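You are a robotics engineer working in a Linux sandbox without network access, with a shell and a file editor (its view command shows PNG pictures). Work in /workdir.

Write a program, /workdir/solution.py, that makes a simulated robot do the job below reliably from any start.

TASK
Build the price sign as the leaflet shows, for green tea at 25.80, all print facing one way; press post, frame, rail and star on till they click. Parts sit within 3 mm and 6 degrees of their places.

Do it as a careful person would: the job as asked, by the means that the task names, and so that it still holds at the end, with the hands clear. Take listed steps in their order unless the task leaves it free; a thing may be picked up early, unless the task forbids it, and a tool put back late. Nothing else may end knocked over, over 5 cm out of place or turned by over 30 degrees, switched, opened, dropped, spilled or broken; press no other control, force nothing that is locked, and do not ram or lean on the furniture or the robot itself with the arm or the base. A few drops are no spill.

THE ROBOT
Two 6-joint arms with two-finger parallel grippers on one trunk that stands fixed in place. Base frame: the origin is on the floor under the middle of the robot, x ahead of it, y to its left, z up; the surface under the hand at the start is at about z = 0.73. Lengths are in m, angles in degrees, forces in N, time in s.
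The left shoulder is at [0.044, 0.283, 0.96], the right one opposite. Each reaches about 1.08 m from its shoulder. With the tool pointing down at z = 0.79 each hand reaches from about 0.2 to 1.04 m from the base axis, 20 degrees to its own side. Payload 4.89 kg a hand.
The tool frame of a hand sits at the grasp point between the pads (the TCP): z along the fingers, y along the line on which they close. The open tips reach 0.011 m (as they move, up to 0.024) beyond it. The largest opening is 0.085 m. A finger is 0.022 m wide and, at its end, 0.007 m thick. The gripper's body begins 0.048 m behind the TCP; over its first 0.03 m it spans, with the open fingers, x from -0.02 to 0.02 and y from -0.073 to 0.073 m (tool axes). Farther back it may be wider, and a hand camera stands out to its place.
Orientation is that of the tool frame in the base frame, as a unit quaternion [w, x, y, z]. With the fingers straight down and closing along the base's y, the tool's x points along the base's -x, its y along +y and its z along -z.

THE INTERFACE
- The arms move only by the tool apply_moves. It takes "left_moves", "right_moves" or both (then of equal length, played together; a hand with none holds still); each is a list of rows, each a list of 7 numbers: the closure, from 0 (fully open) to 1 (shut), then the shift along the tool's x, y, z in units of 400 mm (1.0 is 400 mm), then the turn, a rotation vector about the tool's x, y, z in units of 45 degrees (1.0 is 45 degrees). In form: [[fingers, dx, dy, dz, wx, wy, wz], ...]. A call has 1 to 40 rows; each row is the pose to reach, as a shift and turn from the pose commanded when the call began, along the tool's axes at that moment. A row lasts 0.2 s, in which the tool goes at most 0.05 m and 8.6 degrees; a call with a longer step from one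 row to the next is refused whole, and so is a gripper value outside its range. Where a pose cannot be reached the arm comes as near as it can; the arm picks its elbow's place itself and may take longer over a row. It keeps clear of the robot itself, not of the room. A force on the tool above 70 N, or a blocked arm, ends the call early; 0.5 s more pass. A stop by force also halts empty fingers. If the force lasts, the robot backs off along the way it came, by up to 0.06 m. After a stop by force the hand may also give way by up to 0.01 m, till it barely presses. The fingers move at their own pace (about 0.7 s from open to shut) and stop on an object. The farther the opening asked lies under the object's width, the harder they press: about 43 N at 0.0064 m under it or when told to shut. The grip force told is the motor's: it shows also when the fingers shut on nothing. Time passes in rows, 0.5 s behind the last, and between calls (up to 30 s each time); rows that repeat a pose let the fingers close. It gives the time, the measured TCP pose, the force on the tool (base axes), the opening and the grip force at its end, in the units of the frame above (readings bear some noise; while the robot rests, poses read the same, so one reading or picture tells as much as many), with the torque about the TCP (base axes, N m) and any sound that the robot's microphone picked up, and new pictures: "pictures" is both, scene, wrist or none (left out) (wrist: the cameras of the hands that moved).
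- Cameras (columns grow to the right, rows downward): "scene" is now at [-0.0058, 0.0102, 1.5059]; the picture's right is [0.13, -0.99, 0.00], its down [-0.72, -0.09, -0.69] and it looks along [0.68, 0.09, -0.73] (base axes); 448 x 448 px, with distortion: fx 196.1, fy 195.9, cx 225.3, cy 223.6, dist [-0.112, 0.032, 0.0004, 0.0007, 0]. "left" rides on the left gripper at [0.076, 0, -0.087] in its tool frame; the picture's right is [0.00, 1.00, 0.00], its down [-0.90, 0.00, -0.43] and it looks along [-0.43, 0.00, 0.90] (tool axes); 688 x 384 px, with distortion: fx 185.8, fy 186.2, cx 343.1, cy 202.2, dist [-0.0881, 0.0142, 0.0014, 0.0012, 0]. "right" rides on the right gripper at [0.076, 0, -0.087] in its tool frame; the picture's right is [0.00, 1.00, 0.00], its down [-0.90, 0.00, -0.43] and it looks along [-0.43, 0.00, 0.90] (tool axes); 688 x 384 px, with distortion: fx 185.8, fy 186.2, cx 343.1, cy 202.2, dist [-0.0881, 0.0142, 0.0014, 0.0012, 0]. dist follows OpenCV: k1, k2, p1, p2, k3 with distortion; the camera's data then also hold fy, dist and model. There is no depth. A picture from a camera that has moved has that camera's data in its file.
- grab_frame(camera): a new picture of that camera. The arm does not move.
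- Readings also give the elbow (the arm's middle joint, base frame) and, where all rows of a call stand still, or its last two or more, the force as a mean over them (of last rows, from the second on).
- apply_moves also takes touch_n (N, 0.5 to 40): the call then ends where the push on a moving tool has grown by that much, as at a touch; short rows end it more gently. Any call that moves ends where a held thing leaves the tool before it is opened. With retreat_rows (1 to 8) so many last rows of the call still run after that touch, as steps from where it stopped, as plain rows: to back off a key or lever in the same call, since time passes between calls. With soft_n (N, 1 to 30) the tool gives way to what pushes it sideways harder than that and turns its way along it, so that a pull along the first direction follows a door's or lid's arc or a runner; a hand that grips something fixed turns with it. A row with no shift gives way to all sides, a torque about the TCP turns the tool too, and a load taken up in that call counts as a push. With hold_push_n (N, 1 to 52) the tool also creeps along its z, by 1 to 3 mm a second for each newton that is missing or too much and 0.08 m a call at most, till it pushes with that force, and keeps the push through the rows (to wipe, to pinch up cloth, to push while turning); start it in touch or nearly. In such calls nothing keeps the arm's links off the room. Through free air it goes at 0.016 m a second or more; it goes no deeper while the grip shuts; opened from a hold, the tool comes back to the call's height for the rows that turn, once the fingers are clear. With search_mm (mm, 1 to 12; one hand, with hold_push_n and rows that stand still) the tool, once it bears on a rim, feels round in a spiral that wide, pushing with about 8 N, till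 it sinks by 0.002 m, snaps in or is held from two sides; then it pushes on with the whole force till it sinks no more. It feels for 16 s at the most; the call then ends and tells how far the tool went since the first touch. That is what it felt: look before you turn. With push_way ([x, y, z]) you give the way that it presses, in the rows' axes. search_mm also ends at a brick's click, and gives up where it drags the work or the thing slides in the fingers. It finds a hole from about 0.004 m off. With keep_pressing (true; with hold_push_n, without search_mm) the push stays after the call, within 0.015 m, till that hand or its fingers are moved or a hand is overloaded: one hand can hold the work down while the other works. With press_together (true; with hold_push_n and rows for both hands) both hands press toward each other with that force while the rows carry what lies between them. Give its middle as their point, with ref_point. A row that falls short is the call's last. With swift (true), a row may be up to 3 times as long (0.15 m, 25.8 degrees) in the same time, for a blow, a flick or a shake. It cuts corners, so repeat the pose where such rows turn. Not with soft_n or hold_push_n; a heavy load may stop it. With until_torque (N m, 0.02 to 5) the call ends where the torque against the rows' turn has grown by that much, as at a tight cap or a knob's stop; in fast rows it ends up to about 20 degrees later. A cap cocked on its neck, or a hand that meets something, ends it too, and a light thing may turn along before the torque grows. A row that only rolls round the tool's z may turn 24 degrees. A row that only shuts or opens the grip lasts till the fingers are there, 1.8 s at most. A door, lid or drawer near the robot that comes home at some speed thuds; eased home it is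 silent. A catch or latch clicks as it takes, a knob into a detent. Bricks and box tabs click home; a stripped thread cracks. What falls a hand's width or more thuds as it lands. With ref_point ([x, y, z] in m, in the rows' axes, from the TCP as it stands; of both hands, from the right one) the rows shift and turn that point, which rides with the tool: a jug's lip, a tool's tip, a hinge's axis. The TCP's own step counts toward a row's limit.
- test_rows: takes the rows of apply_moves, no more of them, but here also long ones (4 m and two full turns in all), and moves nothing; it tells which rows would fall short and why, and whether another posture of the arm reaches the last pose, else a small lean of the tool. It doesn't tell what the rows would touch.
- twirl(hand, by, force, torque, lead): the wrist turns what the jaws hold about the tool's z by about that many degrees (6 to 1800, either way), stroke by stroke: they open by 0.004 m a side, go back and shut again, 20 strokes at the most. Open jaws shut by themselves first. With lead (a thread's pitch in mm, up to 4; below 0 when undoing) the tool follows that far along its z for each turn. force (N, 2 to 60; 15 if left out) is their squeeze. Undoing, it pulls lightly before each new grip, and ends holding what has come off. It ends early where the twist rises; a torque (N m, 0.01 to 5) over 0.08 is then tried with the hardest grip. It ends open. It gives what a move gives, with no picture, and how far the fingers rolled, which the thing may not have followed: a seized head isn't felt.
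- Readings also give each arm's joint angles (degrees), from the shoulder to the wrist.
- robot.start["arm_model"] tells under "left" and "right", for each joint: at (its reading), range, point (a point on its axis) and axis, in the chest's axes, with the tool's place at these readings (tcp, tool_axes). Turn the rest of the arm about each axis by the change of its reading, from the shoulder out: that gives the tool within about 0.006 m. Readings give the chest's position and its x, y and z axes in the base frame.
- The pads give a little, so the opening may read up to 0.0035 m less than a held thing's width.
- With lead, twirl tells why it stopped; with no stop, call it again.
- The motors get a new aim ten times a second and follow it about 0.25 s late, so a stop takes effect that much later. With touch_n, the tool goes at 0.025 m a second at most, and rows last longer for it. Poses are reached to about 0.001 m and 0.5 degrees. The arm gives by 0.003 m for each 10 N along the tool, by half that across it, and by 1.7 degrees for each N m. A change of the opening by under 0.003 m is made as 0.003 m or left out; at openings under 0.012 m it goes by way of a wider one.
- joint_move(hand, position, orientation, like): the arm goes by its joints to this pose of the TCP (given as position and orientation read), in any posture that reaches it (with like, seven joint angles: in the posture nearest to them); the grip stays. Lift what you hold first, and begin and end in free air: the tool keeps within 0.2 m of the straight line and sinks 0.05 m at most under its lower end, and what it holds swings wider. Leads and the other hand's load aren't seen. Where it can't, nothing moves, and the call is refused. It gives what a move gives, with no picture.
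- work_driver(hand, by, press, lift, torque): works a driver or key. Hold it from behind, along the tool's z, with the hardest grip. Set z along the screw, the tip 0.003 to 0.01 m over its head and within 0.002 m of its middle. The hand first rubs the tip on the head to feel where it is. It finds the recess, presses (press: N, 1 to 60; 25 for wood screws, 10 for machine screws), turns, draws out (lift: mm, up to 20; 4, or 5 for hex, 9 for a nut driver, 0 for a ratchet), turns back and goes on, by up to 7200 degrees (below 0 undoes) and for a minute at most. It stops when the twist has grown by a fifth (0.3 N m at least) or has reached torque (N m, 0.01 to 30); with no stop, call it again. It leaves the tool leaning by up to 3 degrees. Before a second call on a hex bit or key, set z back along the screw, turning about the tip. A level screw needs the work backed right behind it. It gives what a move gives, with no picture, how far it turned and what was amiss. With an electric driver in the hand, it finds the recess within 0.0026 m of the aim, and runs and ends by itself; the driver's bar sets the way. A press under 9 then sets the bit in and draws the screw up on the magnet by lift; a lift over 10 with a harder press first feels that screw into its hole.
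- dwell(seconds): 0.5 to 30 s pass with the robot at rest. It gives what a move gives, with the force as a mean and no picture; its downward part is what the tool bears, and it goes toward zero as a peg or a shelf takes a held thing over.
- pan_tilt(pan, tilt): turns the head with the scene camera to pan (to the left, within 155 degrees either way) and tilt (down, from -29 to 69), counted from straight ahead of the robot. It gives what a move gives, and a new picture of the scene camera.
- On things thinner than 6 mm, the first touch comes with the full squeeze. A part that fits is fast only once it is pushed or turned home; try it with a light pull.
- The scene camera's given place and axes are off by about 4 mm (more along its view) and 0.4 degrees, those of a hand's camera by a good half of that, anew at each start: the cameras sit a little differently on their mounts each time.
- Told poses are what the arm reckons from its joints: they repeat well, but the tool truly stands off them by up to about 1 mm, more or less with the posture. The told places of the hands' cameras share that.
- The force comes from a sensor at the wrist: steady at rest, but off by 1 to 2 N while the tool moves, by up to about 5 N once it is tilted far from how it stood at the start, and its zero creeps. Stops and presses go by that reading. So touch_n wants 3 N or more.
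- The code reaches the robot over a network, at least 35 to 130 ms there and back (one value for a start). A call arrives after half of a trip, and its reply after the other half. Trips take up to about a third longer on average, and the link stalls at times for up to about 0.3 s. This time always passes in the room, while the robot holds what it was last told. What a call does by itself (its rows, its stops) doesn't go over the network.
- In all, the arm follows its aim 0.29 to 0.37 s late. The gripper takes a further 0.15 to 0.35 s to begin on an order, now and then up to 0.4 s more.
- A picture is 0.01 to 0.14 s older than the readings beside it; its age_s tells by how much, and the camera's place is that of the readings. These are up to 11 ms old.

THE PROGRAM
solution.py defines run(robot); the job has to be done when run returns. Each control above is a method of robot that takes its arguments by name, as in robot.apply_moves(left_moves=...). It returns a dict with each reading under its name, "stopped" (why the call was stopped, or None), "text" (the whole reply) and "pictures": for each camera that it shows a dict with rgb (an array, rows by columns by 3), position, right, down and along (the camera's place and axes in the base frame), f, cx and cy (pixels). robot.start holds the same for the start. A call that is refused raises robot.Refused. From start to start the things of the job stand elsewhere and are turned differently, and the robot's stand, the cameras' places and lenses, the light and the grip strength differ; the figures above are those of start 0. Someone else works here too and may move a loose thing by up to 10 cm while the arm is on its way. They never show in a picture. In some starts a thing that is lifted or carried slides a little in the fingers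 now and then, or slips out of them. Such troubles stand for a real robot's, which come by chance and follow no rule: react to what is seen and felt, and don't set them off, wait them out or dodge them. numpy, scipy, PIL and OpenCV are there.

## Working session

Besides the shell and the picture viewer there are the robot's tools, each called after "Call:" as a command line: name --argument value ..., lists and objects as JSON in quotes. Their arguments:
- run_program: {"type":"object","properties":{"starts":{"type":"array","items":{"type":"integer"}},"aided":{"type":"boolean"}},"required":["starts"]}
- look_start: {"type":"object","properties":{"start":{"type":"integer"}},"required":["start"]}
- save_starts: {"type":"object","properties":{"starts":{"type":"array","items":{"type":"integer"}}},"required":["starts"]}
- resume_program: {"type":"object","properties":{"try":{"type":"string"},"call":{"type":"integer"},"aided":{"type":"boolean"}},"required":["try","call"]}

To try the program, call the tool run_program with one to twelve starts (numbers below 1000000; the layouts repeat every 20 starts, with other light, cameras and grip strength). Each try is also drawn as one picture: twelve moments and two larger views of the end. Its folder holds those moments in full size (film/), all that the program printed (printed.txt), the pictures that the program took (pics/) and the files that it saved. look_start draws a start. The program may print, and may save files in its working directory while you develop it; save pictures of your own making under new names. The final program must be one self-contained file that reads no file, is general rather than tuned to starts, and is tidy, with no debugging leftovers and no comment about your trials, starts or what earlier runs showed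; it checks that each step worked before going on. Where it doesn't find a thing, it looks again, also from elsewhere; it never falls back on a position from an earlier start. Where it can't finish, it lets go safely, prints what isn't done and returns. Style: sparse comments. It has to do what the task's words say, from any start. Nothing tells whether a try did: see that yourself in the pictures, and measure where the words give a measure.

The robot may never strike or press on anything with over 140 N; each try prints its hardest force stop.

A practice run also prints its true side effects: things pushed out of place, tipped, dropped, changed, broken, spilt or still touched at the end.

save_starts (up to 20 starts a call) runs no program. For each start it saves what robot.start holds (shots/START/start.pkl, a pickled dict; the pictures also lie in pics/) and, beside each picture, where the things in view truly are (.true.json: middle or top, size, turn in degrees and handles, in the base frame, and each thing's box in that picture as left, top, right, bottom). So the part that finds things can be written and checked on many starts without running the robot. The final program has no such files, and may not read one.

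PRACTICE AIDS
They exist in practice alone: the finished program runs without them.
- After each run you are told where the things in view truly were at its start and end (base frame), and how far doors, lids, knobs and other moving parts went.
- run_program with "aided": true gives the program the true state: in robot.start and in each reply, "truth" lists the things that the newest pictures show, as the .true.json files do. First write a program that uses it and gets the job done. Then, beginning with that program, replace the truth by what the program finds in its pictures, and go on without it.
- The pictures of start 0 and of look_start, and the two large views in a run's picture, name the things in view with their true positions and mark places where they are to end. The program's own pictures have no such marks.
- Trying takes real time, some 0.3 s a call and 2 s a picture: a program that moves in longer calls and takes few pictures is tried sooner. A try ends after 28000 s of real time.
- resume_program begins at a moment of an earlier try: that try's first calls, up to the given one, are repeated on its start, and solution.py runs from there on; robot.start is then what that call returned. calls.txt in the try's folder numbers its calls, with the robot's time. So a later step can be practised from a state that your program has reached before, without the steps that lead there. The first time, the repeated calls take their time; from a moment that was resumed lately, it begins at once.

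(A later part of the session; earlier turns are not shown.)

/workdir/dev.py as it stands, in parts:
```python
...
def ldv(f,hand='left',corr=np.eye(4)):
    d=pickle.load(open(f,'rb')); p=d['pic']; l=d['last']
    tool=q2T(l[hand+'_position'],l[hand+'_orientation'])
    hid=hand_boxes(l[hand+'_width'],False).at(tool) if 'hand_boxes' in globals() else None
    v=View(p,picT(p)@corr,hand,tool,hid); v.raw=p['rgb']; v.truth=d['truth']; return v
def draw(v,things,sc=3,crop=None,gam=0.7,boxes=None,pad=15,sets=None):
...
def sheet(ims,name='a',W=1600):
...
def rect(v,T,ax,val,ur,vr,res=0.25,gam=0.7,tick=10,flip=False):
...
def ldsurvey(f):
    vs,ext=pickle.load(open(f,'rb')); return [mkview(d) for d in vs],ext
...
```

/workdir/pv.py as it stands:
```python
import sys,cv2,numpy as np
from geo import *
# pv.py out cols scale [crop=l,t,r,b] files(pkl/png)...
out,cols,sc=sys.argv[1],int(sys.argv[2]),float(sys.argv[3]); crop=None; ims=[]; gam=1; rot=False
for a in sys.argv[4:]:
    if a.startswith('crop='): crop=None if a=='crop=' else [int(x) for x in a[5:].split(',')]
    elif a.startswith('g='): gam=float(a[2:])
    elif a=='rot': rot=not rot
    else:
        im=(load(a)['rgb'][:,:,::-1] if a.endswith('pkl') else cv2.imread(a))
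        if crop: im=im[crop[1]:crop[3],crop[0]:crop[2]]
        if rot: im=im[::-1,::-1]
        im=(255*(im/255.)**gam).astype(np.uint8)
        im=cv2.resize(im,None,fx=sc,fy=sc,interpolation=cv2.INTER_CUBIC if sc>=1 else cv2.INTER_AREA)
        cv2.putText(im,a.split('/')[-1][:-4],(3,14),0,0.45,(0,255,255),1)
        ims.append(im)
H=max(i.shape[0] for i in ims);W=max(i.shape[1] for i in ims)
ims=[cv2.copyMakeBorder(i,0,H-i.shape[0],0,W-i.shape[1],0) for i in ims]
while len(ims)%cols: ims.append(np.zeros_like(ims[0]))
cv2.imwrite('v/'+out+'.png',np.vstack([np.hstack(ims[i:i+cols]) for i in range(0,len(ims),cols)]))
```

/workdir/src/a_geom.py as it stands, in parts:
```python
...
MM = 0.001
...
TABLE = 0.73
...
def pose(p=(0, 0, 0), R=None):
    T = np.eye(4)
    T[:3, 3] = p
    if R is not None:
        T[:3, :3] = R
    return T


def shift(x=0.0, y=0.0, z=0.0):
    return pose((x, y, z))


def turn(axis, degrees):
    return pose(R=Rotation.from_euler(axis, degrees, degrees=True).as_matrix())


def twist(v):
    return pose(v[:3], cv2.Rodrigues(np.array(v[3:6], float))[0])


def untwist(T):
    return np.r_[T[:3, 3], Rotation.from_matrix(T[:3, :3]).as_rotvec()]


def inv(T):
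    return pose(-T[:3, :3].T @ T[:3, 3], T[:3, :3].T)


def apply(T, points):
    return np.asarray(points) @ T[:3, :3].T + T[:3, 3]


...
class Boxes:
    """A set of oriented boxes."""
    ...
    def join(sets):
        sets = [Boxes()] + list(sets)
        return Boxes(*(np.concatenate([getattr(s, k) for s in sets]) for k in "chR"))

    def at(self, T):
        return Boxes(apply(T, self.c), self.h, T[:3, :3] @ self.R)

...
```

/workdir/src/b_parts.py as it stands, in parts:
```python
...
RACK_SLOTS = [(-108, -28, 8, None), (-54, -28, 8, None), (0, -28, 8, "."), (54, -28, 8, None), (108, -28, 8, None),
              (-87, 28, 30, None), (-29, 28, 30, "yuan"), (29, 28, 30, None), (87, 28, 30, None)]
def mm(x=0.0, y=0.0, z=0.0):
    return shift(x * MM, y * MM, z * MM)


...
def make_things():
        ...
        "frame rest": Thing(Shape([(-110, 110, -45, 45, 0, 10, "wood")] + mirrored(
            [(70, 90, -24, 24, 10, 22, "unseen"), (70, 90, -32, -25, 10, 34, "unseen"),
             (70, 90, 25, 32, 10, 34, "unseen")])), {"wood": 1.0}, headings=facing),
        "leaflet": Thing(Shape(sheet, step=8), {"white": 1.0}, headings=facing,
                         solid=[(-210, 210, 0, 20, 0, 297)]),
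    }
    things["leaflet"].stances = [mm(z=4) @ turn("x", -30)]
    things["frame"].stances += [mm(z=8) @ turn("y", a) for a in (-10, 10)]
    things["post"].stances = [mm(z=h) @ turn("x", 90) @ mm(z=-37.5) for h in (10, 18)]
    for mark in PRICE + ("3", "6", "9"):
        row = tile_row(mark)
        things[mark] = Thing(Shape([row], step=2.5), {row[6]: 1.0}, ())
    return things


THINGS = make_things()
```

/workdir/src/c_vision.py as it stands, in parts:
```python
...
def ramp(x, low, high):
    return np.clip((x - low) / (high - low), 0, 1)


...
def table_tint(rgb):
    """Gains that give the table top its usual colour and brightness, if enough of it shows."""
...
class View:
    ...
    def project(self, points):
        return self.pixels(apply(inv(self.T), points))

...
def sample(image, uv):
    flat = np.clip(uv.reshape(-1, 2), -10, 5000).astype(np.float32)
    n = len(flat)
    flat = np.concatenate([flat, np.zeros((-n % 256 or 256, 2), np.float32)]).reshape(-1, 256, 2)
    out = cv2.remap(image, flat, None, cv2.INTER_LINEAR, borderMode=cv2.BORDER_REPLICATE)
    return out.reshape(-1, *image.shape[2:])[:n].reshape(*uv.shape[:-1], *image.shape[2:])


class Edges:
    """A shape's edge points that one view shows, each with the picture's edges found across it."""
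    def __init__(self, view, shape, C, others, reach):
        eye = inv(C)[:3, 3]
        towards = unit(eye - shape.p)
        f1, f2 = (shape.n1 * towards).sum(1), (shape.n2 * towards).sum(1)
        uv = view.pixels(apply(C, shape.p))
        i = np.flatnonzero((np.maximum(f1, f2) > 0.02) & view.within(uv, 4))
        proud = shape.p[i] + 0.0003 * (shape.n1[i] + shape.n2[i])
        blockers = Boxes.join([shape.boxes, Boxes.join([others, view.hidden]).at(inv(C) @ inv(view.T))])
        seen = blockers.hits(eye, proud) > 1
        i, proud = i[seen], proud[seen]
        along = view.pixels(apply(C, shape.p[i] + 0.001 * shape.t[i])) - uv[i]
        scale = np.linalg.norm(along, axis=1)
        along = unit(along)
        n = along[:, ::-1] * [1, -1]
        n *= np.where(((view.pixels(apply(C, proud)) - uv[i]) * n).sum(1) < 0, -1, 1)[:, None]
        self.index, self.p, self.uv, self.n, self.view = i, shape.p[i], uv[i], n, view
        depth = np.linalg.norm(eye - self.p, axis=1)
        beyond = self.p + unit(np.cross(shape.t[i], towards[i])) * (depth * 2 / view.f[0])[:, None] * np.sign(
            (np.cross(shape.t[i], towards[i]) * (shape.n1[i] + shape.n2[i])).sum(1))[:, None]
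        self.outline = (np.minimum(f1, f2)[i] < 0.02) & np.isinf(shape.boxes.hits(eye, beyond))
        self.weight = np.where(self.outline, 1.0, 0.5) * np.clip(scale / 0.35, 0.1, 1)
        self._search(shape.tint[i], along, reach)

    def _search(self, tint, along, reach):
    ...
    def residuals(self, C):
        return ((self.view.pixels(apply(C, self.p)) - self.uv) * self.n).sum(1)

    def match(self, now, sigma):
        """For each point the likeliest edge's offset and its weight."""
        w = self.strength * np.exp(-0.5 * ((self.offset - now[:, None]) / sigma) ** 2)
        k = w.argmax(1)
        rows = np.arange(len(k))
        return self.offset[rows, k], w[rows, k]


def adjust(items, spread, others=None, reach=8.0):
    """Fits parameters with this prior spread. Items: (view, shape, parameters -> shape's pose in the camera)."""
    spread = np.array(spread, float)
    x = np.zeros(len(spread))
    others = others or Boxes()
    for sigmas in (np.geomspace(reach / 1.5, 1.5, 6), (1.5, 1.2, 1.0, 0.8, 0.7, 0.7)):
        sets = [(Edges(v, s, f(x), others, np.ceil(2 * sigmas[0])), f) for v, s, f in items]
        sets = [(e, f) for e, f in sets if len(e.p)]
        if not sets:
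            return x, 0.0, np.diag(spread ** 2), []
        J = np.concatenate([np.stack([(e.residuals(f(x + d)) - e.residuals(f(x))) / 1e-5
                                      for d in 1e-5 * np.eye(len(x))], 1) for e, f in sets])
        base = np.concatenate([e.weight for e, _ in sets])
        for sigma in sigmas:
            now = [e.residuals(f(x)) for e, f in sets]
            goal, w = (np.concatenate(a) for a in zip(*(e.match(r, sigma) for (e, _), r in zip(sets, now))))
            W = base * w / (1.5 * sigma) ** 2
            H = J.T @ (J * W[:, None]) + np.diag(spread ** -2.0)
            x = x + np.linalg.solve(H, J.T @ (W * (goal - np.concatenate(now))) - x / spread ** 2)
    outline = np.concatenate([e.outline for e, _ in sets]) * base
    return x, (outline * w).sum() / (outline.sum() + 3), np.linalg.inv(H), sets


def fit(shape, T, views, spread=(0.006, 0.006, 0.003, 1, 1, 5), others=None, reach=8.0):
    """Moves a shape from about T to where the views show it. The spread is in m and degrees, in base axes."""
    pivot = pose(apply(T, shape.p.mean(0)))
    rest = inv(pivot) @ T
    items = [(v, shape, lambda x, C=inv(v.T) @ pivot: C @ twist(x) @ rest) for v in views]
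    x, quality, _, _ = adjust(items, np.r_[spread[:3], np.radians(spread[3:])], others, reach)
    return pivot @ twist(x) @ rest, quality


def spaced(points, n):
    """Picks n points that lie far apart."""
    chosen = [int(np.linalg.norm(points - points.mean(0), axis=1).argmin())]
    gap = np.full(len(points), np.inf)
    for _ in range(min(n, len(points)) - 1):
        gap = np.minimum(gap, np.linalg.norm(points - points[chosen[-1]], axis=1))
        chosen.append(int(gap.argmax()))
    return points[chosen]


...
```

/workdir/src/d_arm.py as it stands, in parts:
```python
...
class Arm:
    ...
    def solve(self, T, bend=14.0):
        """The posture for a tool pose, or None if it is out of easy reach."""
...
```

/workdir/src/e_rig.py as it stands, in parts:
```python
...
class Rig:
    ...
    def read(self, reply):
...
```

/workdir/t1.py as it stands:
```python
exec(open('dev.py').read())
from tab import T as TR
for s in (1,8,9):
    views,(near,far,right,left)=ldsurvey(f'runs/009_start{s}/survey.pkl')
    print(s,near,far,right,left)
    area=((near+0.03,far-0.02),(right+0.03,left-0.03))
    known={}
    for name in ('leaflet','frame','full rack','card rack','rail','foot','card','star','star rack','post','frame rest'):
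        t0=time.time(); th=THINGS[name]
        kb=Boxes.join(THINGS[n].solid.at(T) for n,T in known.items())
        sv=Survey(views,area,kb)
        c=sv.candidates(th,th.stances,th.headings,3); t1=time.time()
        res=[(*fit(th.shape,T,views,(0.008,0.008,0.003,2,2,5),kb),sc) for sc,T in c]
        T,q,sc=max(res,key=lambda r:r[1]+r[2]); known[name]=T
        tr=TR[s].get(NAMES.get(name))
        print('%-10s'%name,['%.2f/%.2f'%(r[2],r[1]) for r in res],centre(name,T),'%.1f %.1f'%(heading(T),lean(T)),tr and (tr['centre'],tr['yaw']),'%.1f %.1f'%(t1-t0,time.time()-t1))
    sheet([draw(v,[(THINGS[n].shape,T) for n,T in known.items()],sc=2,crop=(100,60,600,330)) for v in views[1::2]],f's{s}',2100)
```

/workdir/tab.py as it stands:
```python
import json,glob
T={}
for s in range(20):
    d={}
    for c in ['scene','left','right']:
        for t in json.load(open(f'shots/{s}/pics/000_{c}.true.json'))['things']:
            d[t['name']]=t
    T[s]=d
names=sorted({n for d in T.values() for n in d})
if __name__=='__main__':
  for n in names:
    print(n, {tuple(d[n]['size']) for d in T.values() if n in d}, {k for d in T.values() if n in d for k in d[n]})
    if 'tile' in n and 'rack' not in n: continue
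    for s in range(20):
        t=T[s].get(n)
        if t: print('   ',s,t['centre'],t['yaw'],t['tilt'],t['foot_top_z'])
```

```bash
cd /workdir
python3 - <<'E'
import re
p='src/c_vision.py'; s=open(p).read()
s=s.replace('''        self.index, self.p, self.uv, self.n, self.view = i, shape.p[i], uv[i], n, view
''','''        self.index, self.p, self.uv, self.n, self.view = i, shape.p[i], uv[i], n, view
        self.crosswise = np.abs(shape.t[i, np.ptp(shape.p, axis=0).argmax()]) < 0.7
''')
s=s.replace('''        return self.offset[rows, k], w[rows, k]

''','''        return self.offset[rows, k], w[rows, k]

    def quality(self, C):
        """The share of the outline that the picture bears out, its ends counted apart; nan if little of it shows."""
        base = self.outline * self.weight
        if base.sum() < 4:
            return np.nan
        w = self.match(self.residuals(C), 0.9)[1]
        whole = (base * w).sum() / base.sum()
        return min(whole, 1.3 * ((base * w)[self.crosswise].sum() + whole) / (base[self.crosswise].sum() + 1))

''')
a=s.index('def adjust('); b=s.index('def spaced(')
s=s[:a]+'''def adjust(items, spread, others=None, reach=8.0):
    """Fits parameters with this prior spread. Items: (view, shape, parameters -> shape's pose in the camera).
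    Gives the parameters and each item's quality."""
    spread = np.array(spread, float)
    x = np.zeros(len(spread))
    for sigmas in (np.geomspace(reach / 1.5, 1.5, 6), (1.5, 1.2, 1.0, 0.8, 0.7, 0.7)):
        sets = []
        for view, shape, f in items:
            rest = [s.boxes.at(v.T @ g(x)) for v, s, g in items if v is view and s is not shape]
            sets.append((Edges(view, shape, f(x), Boxes.join(rest + [others or Boxes()]), np.ceil(2 * sigmas[0])), f))
        shown = [(e, f) for e, f in sets if len(e.p)]
        if not shown:
            break
        J = np.concatenate([np.stack([(e.residuals(f(x + d)) - e.residuals(f(x))) / 1e-5
                                      for d in 1e-5 * np.eye(len(x))], 1) for e, f in shown])
        base = np.concatenate([e.weight for e, _ in shown])
        for sigma in sigmas:
            now = [e.residuals(f(x)) for e, f in shown]
            goal, w = (np.concatenate(a) for a in zip(*(e.match(r, sigma) for (e, _), r in zip(shown, now))))
            W = base * w / (1.5 * sigma) ** 2
            H = J.T @ (J * W[:, None]) + np.diag(spread ** -2.0)
            x = x + np.linalg.solve(H, J.T @ (W * (goal - np.concatenate(now))) - x / spread ** 2)
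    return x, np.array([e.quality(f(x)) for e, f in sets])


def leeway(*spread):
    """A spread in mm and degrees as one in m and radians."""
    return np.r_[np.array(spread[:3]) * MM, np.radians(spread[3:])]


def mean(qualities):
    shown = qualities[~np.isnan(qualities)]
    return shown.mean() if len(shown) else 0.0


def fit(shape, T, views, spread, others=None, reach=8.0):
    """Moves a shape from about T to where the views show it. The spread is in base axes."""
    pivot = pose(apply(T, shape.p.mean(0)))
    rest = inv(pivot) @ T
    x, quality = adjust([(v, shape, lambda x, C=inv(v.T) @ pivot: C @ twist(x) @ rest) for v in views],
                        spread, others, reach)
    return pivot @ twist(x) @ rest, quality


'''+s[b:]
s=s.replace('''        self._search(shape.tint[i], along, reach)
''','''        if len(i):
            self._search(shape.tint[i], along, reach)
''')
open(p,'w').write(s)
p='src/b_parts.py'; s=open(p).read()
s=s.replace('''[mm(z=h) @ turn("x", 90) @ mm(z=-37.5) for h in (10, 18)]''','''[mm(z=h) @ turn("y", 90) @ mm(z=-37.5) for h in (10, 18)]''')
open(p,'w').write(s)
E
cat > t2.py <<'E'
exec(open('dev.py').read())
views,(near,far,right,left)=ldsurvey(f'runs/009_start9/survey.pkl')
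import os
print(sorted(os.listdir('runs/005_start9')))
print(sorted(os.listdir('runs/006_start17')))
E
python3 t2.py; python3 pv.py out 2 1.1 runs/005_start9/p_tiles*.pkl
```

```text
['calls.txt', 'film', 'film.png', 'p_foot0.pkl', 'p_foot1.pkl', 'p_foot2.pkl', 'p_foot3.pkl', 'p_foot4.pkl', 'p_frame0.pkl', 'p_frame1.pkl', 'p_frame2.pkl', 'p_frame3.pkl', 'p_frame4.pkl', 'p_frame5.pkl', 'p_frame6.pkl', 'p_frame7.pkl', 'p_post0.pkl', 'p_post1.pkl', 'p_post2.pkl', 'p_rail0.pkl', 'p_rail1.pkl', 'p_rail2.pkl', 'p_rail3.pkl', 'p_star0.pkl', 'p_star1.pkl', 'p_star2.pkl', 'p_star3.pkl', 'p_tiles0.pkl', 'p_tiles1.pkl', 'p_tiles2.pkl', 'pics', 'printed.txt', 'solution.py']
['calls.txt', 'film', 'film.png', 'p_cards0.pkl', 'p_cards1.pkl', 'p_cards2.pkl', 'p_f8.pkl', 'p_foot0.pkl', 'p_foot1.pkl', 'p_foot2.pkl', 'p_foot3.pkl', 'p_frame0.pkl', 'p_frame1.pkl', 'p_frame2.pkl', 'p_frame3.pkl', 'p_frame4.pkl', 'p_frame5.pkl', 'p_frame6.pkl', 'p_frame7.pkl', 'p_g0.pkl', 'p_g10.pkl', 'p_g3.pkl', 'p_g5.pkl', 'p_g7.pkl', 'p_g9.pkl', 'p_h0.pkl', 'p_h6.pkl', 'p_h9.pkl', 'p_hs.pkl', 'pics', 'printed.txt', 'solution.py']
```

View /workdir/v/out.png

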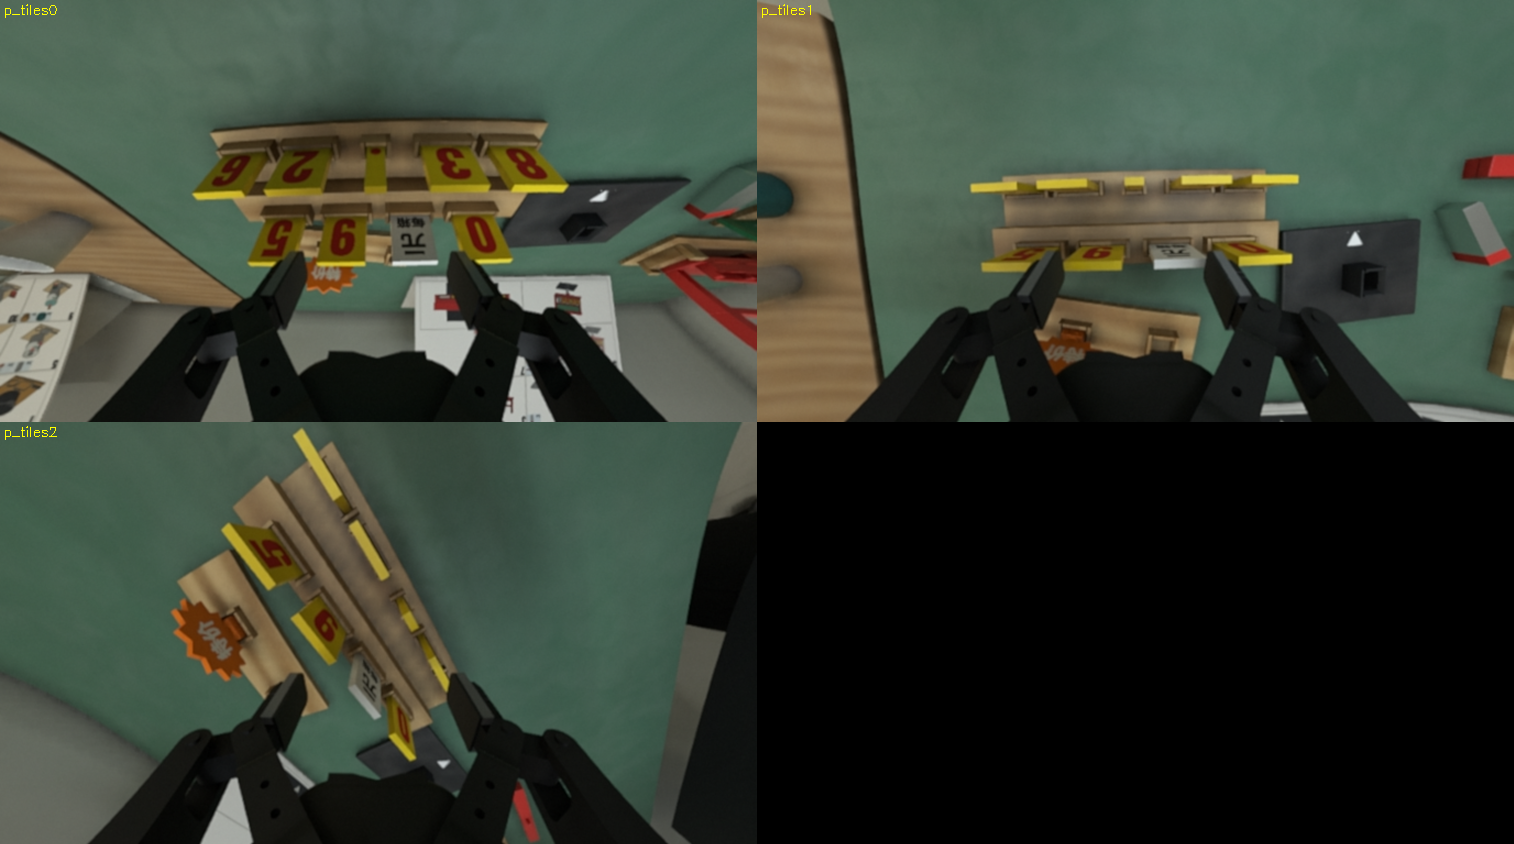

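```bash
cd /workdir && cat > t2.py <<'E'
exec(open('dev.py').read())
from tab import T as TR
vs=[ldv(f'runs/005_start9/p_tiles{i}.pkl','right') for i in range(3)]
for v in vs: v.rgb*=table_tint(v.raw)
t=TR[9]['tile rack']; T=shift(*t['centre'][:2],TABLE)@turn('z',t['yaw'])
T,q=fit(THINGS['full rack'].shape,T,vs,leeway(5,5,2,1,1,3)); print(T[:3,3],q)
ims=[]
for (x,y,z,m),name in zip(RACK_SLOTS,['8','3','.','2','6','0','yuan','9','5']):
    P=T@mm(x,y,z); P2,q=fit(THINGS[name].shape,P,vs,leeway(2,2,1,2,2,2),reach=4); print(name,untwist(inv(P)@P2)*[1e3,1e3,1e3,57,57,57],q)
    ims.append(rect(vs[0],P2,'xz',-3,(-22,22),(-3,63),0.25,1.0))
    if name not in('.','yuan'):
        X,Z=np.meshgrid(np.arange(-15.5,16,1),np.arange(55.5,12,-1)); pts=np.stack([X,X*0-3,Z],-1)*MM
        rgb=sample(vs[0].rgb,vs[0].project(apply(P2,pts))); ink=ramp(rgb[...,1]/rgb[...,0],0.8,0.3)
        g=cv2.resize(ink,(8,11),interpolation=cv2.INTER_AREA)
        print(' '.join('%02x'%int(''.join('01'[int(c>0.45)] for c in r),2) for r in g))
        ims.append(np.dstack([cv2.resize((255*(g>0.45)).astype(np.uint8),None,fx=16,fy=16,interpolation=0)]*3))
sheet(ims)
E
python3 t2.py
```

```text
[ 0.5179 -0.2518  0.7294] [0.7232 0.6569 0.2391]
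8 [-0.2418  0.6638  0.7611  1.0529  0.6048 -0.0396] [0.5716 0.5816 0.0734]
10 3c 7c 7c 3c 3c 6c 6c 7c 3c 00
3 [-0.6042 -1.1012  0.4616 -0.5911  1.0434  0.8446] [0.379  0.5601 0.3156]
18 3c 7c 0c 1c 0c 2c 3c 3c 38 00
. [-0.325   0.6341 -1.4448 -0.6428  0.0952  0.8406] [0.4279 0.4203 0.5694]
2 [-0.1137  0.5159  0.4565  1.1669 -0.6735  0.2185] [0.4154 0.543  0.3164]
18 3c 3e 36 0c 0c 18 38 38 3c 1c
6 [-0.3683  0.3528  0.4796  0.9193 -0.6694  0.205 ] [0.5422 0.5138 0.2793]
00 3c 3c 30 38 3c 3e 36 3e 3c 00
0 [-1.0827  1.1844 -0.2858  0.4117  0.8537  2.5495] [0.5132 0.434  0.2808]
10 3c 7c 6c 7c 7c 7c 7c 7c 3c 00
yuan [-0.8347 -0.0776 -0.2014 -0.8054  0.399  -0.0369] [0.2499 0.2848 0.1136]
9 [ 0.8793  1.3656 -0.6312  0.3254 -0.6656 -3.2897] [0.453  0.4445 0.3529]
18 3c 3e 7e 7e 3e 3e 2e 3c 3c 00
5 [-0.2037  0.3227 -0.1497 -0.7234  1.2566 -0.5817] [0.4594 0.3481 0.3234]
3c 7c 70 7c 7c 2e 0e 7e 7c 3c 00
```

View /workdir/v/a.png

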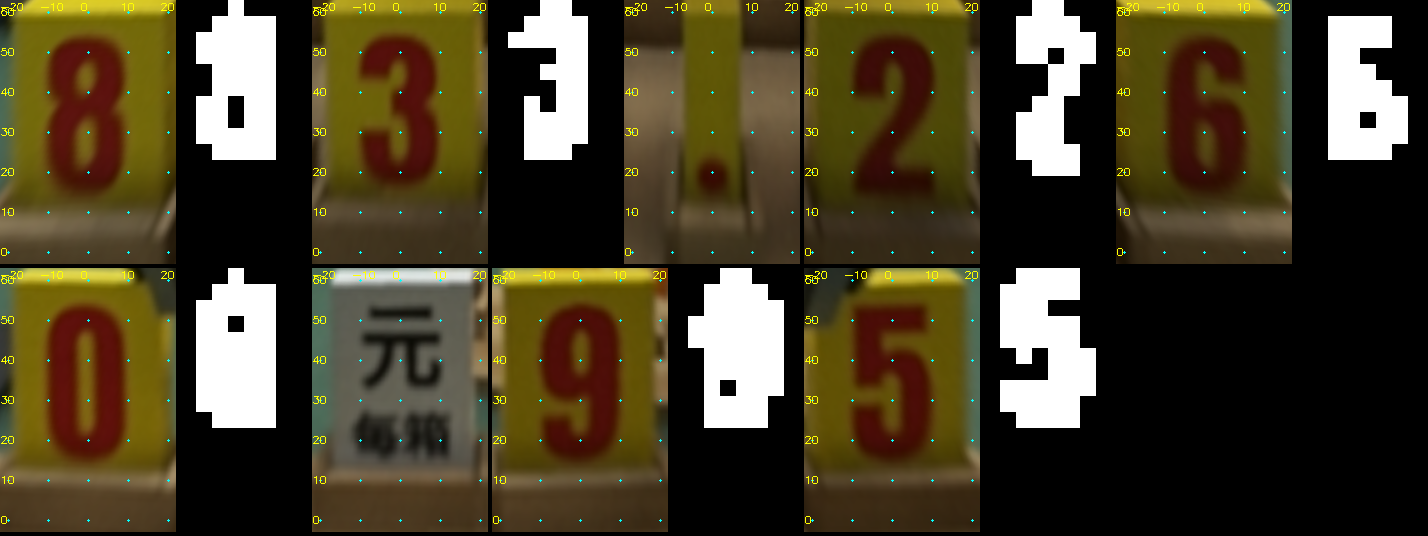

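```bash
cd /workdir && cat > t2.py <<'E'
exec(open('dev.py').read())
from tab import T as TR
vs=[ldv(f'runs/005_start9/p_tiles{i}.pkl','right') for i in range(3)]
for v in vs: v.rgb*=table_tint(v.raw)
t=TR[9]['tile rack']; T=shift(*t['centre'][:2],TABLE)@turn('z',t['yaw'])
T,q=fit(THINGS['full rack'].shape,T,vs,leeway(5,5,2,1,1,3))
ims=[]
for (x,y,z,m),name in zip(RACK_SLOTS,['8','3','.','2','6','0','yuan','9','5']):
    P=T@mm(x,y,z); P2,q=fit(THINGS[name].shape,P,vs[:2],leeway(2,2,1,2,2,2),THINGS['tile rack'].shape.boxes.at(T),reach=4); 
    if name not in('.','yuan'):
        def ink(dx,dz,sx=1.5,sz=2.):
            X,Z=np.meshgrid((np.arange(16)-7.5)*sx+dx,34.5+(9.5-np.arange(20))*sz+dz); pts=np.stack([X,X*0-3,Z],-1)*MM
            rgb=sample(vs[0].raw.astype(np.float32),vs[0].project(apply(P2,pts))); r=rgb[...,1]/rgb[...,0]; lo,hi=np.percentile(r,[15,90]); return ramp(r,hi,lo)
        g=ink(0,0); c=np.flatnonzero((g>0.5).sum(0)>1); dx=((c[0]+c[-1])/2-7.5)*1.5
        g=ink(dx,0)>0.55
        print('"%s": "%s",'%(name,''.join('%04x'%int(''.join('01'[int(c)] for c in r),2) for r in g)),q)
        ims.append(np.dstack([cv2.resize((255*g).astype(np.uint8),None,fx=9,fy=12,interpolation=0)]*3))
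    else: print(name,q)
    ims.append(draw(vs[0],[(THINGS[name].shape,P2)],4,'auto',pad=6))
sheet(ims)
E
python3 t2.py
```

```text
"8": "00000ff81ff83f7c3e3c3c3c3c7c1efc1ff81ff83f7c3e3c3c3c3c3c3c3c3c7c3efc1ff80ff00000", [0.8131 0.6269]
"3": "03c01ff83ffc3f7c3e3c003c007c01fc01f801f8007c003c3c3c3c3c3c7c3e7c1ff80ff000000000", [0.5378 0.601 ]
. [0.5669 0.622 ]
"2": "03c01ff03ff83ffc7c7c7c7c7c7c387c007c00f800f001e003c007800f001f003f003ffc3ffc3ffc", [0.5842 0.5172]
"6": "00000ff01ff83ef83c7c3c383c003c003fe03ff83ffc3cfc3c7c3c3c3c3c3c3c3e7c1ff81ff003c0", [0.779  0.5457]
"0": "00000ff03ff83efc3c7c3c3c3c3c3c3c3c3c3c3c3c3c3c3c3c3c3c3c3c7c3e7c3ffc1ff807e00000", [0.8906 0.613 ]
yuan [0.3434 0.469 ]
"9": "01801ff03ff83ef83c7c7c7c7c7c7c7c7e7c3ffc3ffc0ffc007c007c3c7c3c783ff83ff00fe00000", [0.6364 0.6249]
"5": "1ff83ffc3ffc3e003c003e003ff03ff83efc1c7c003c003c003c3c3c3c3c3e3c3ffc1ff80ff00000", [0.8341 0.6084]
```

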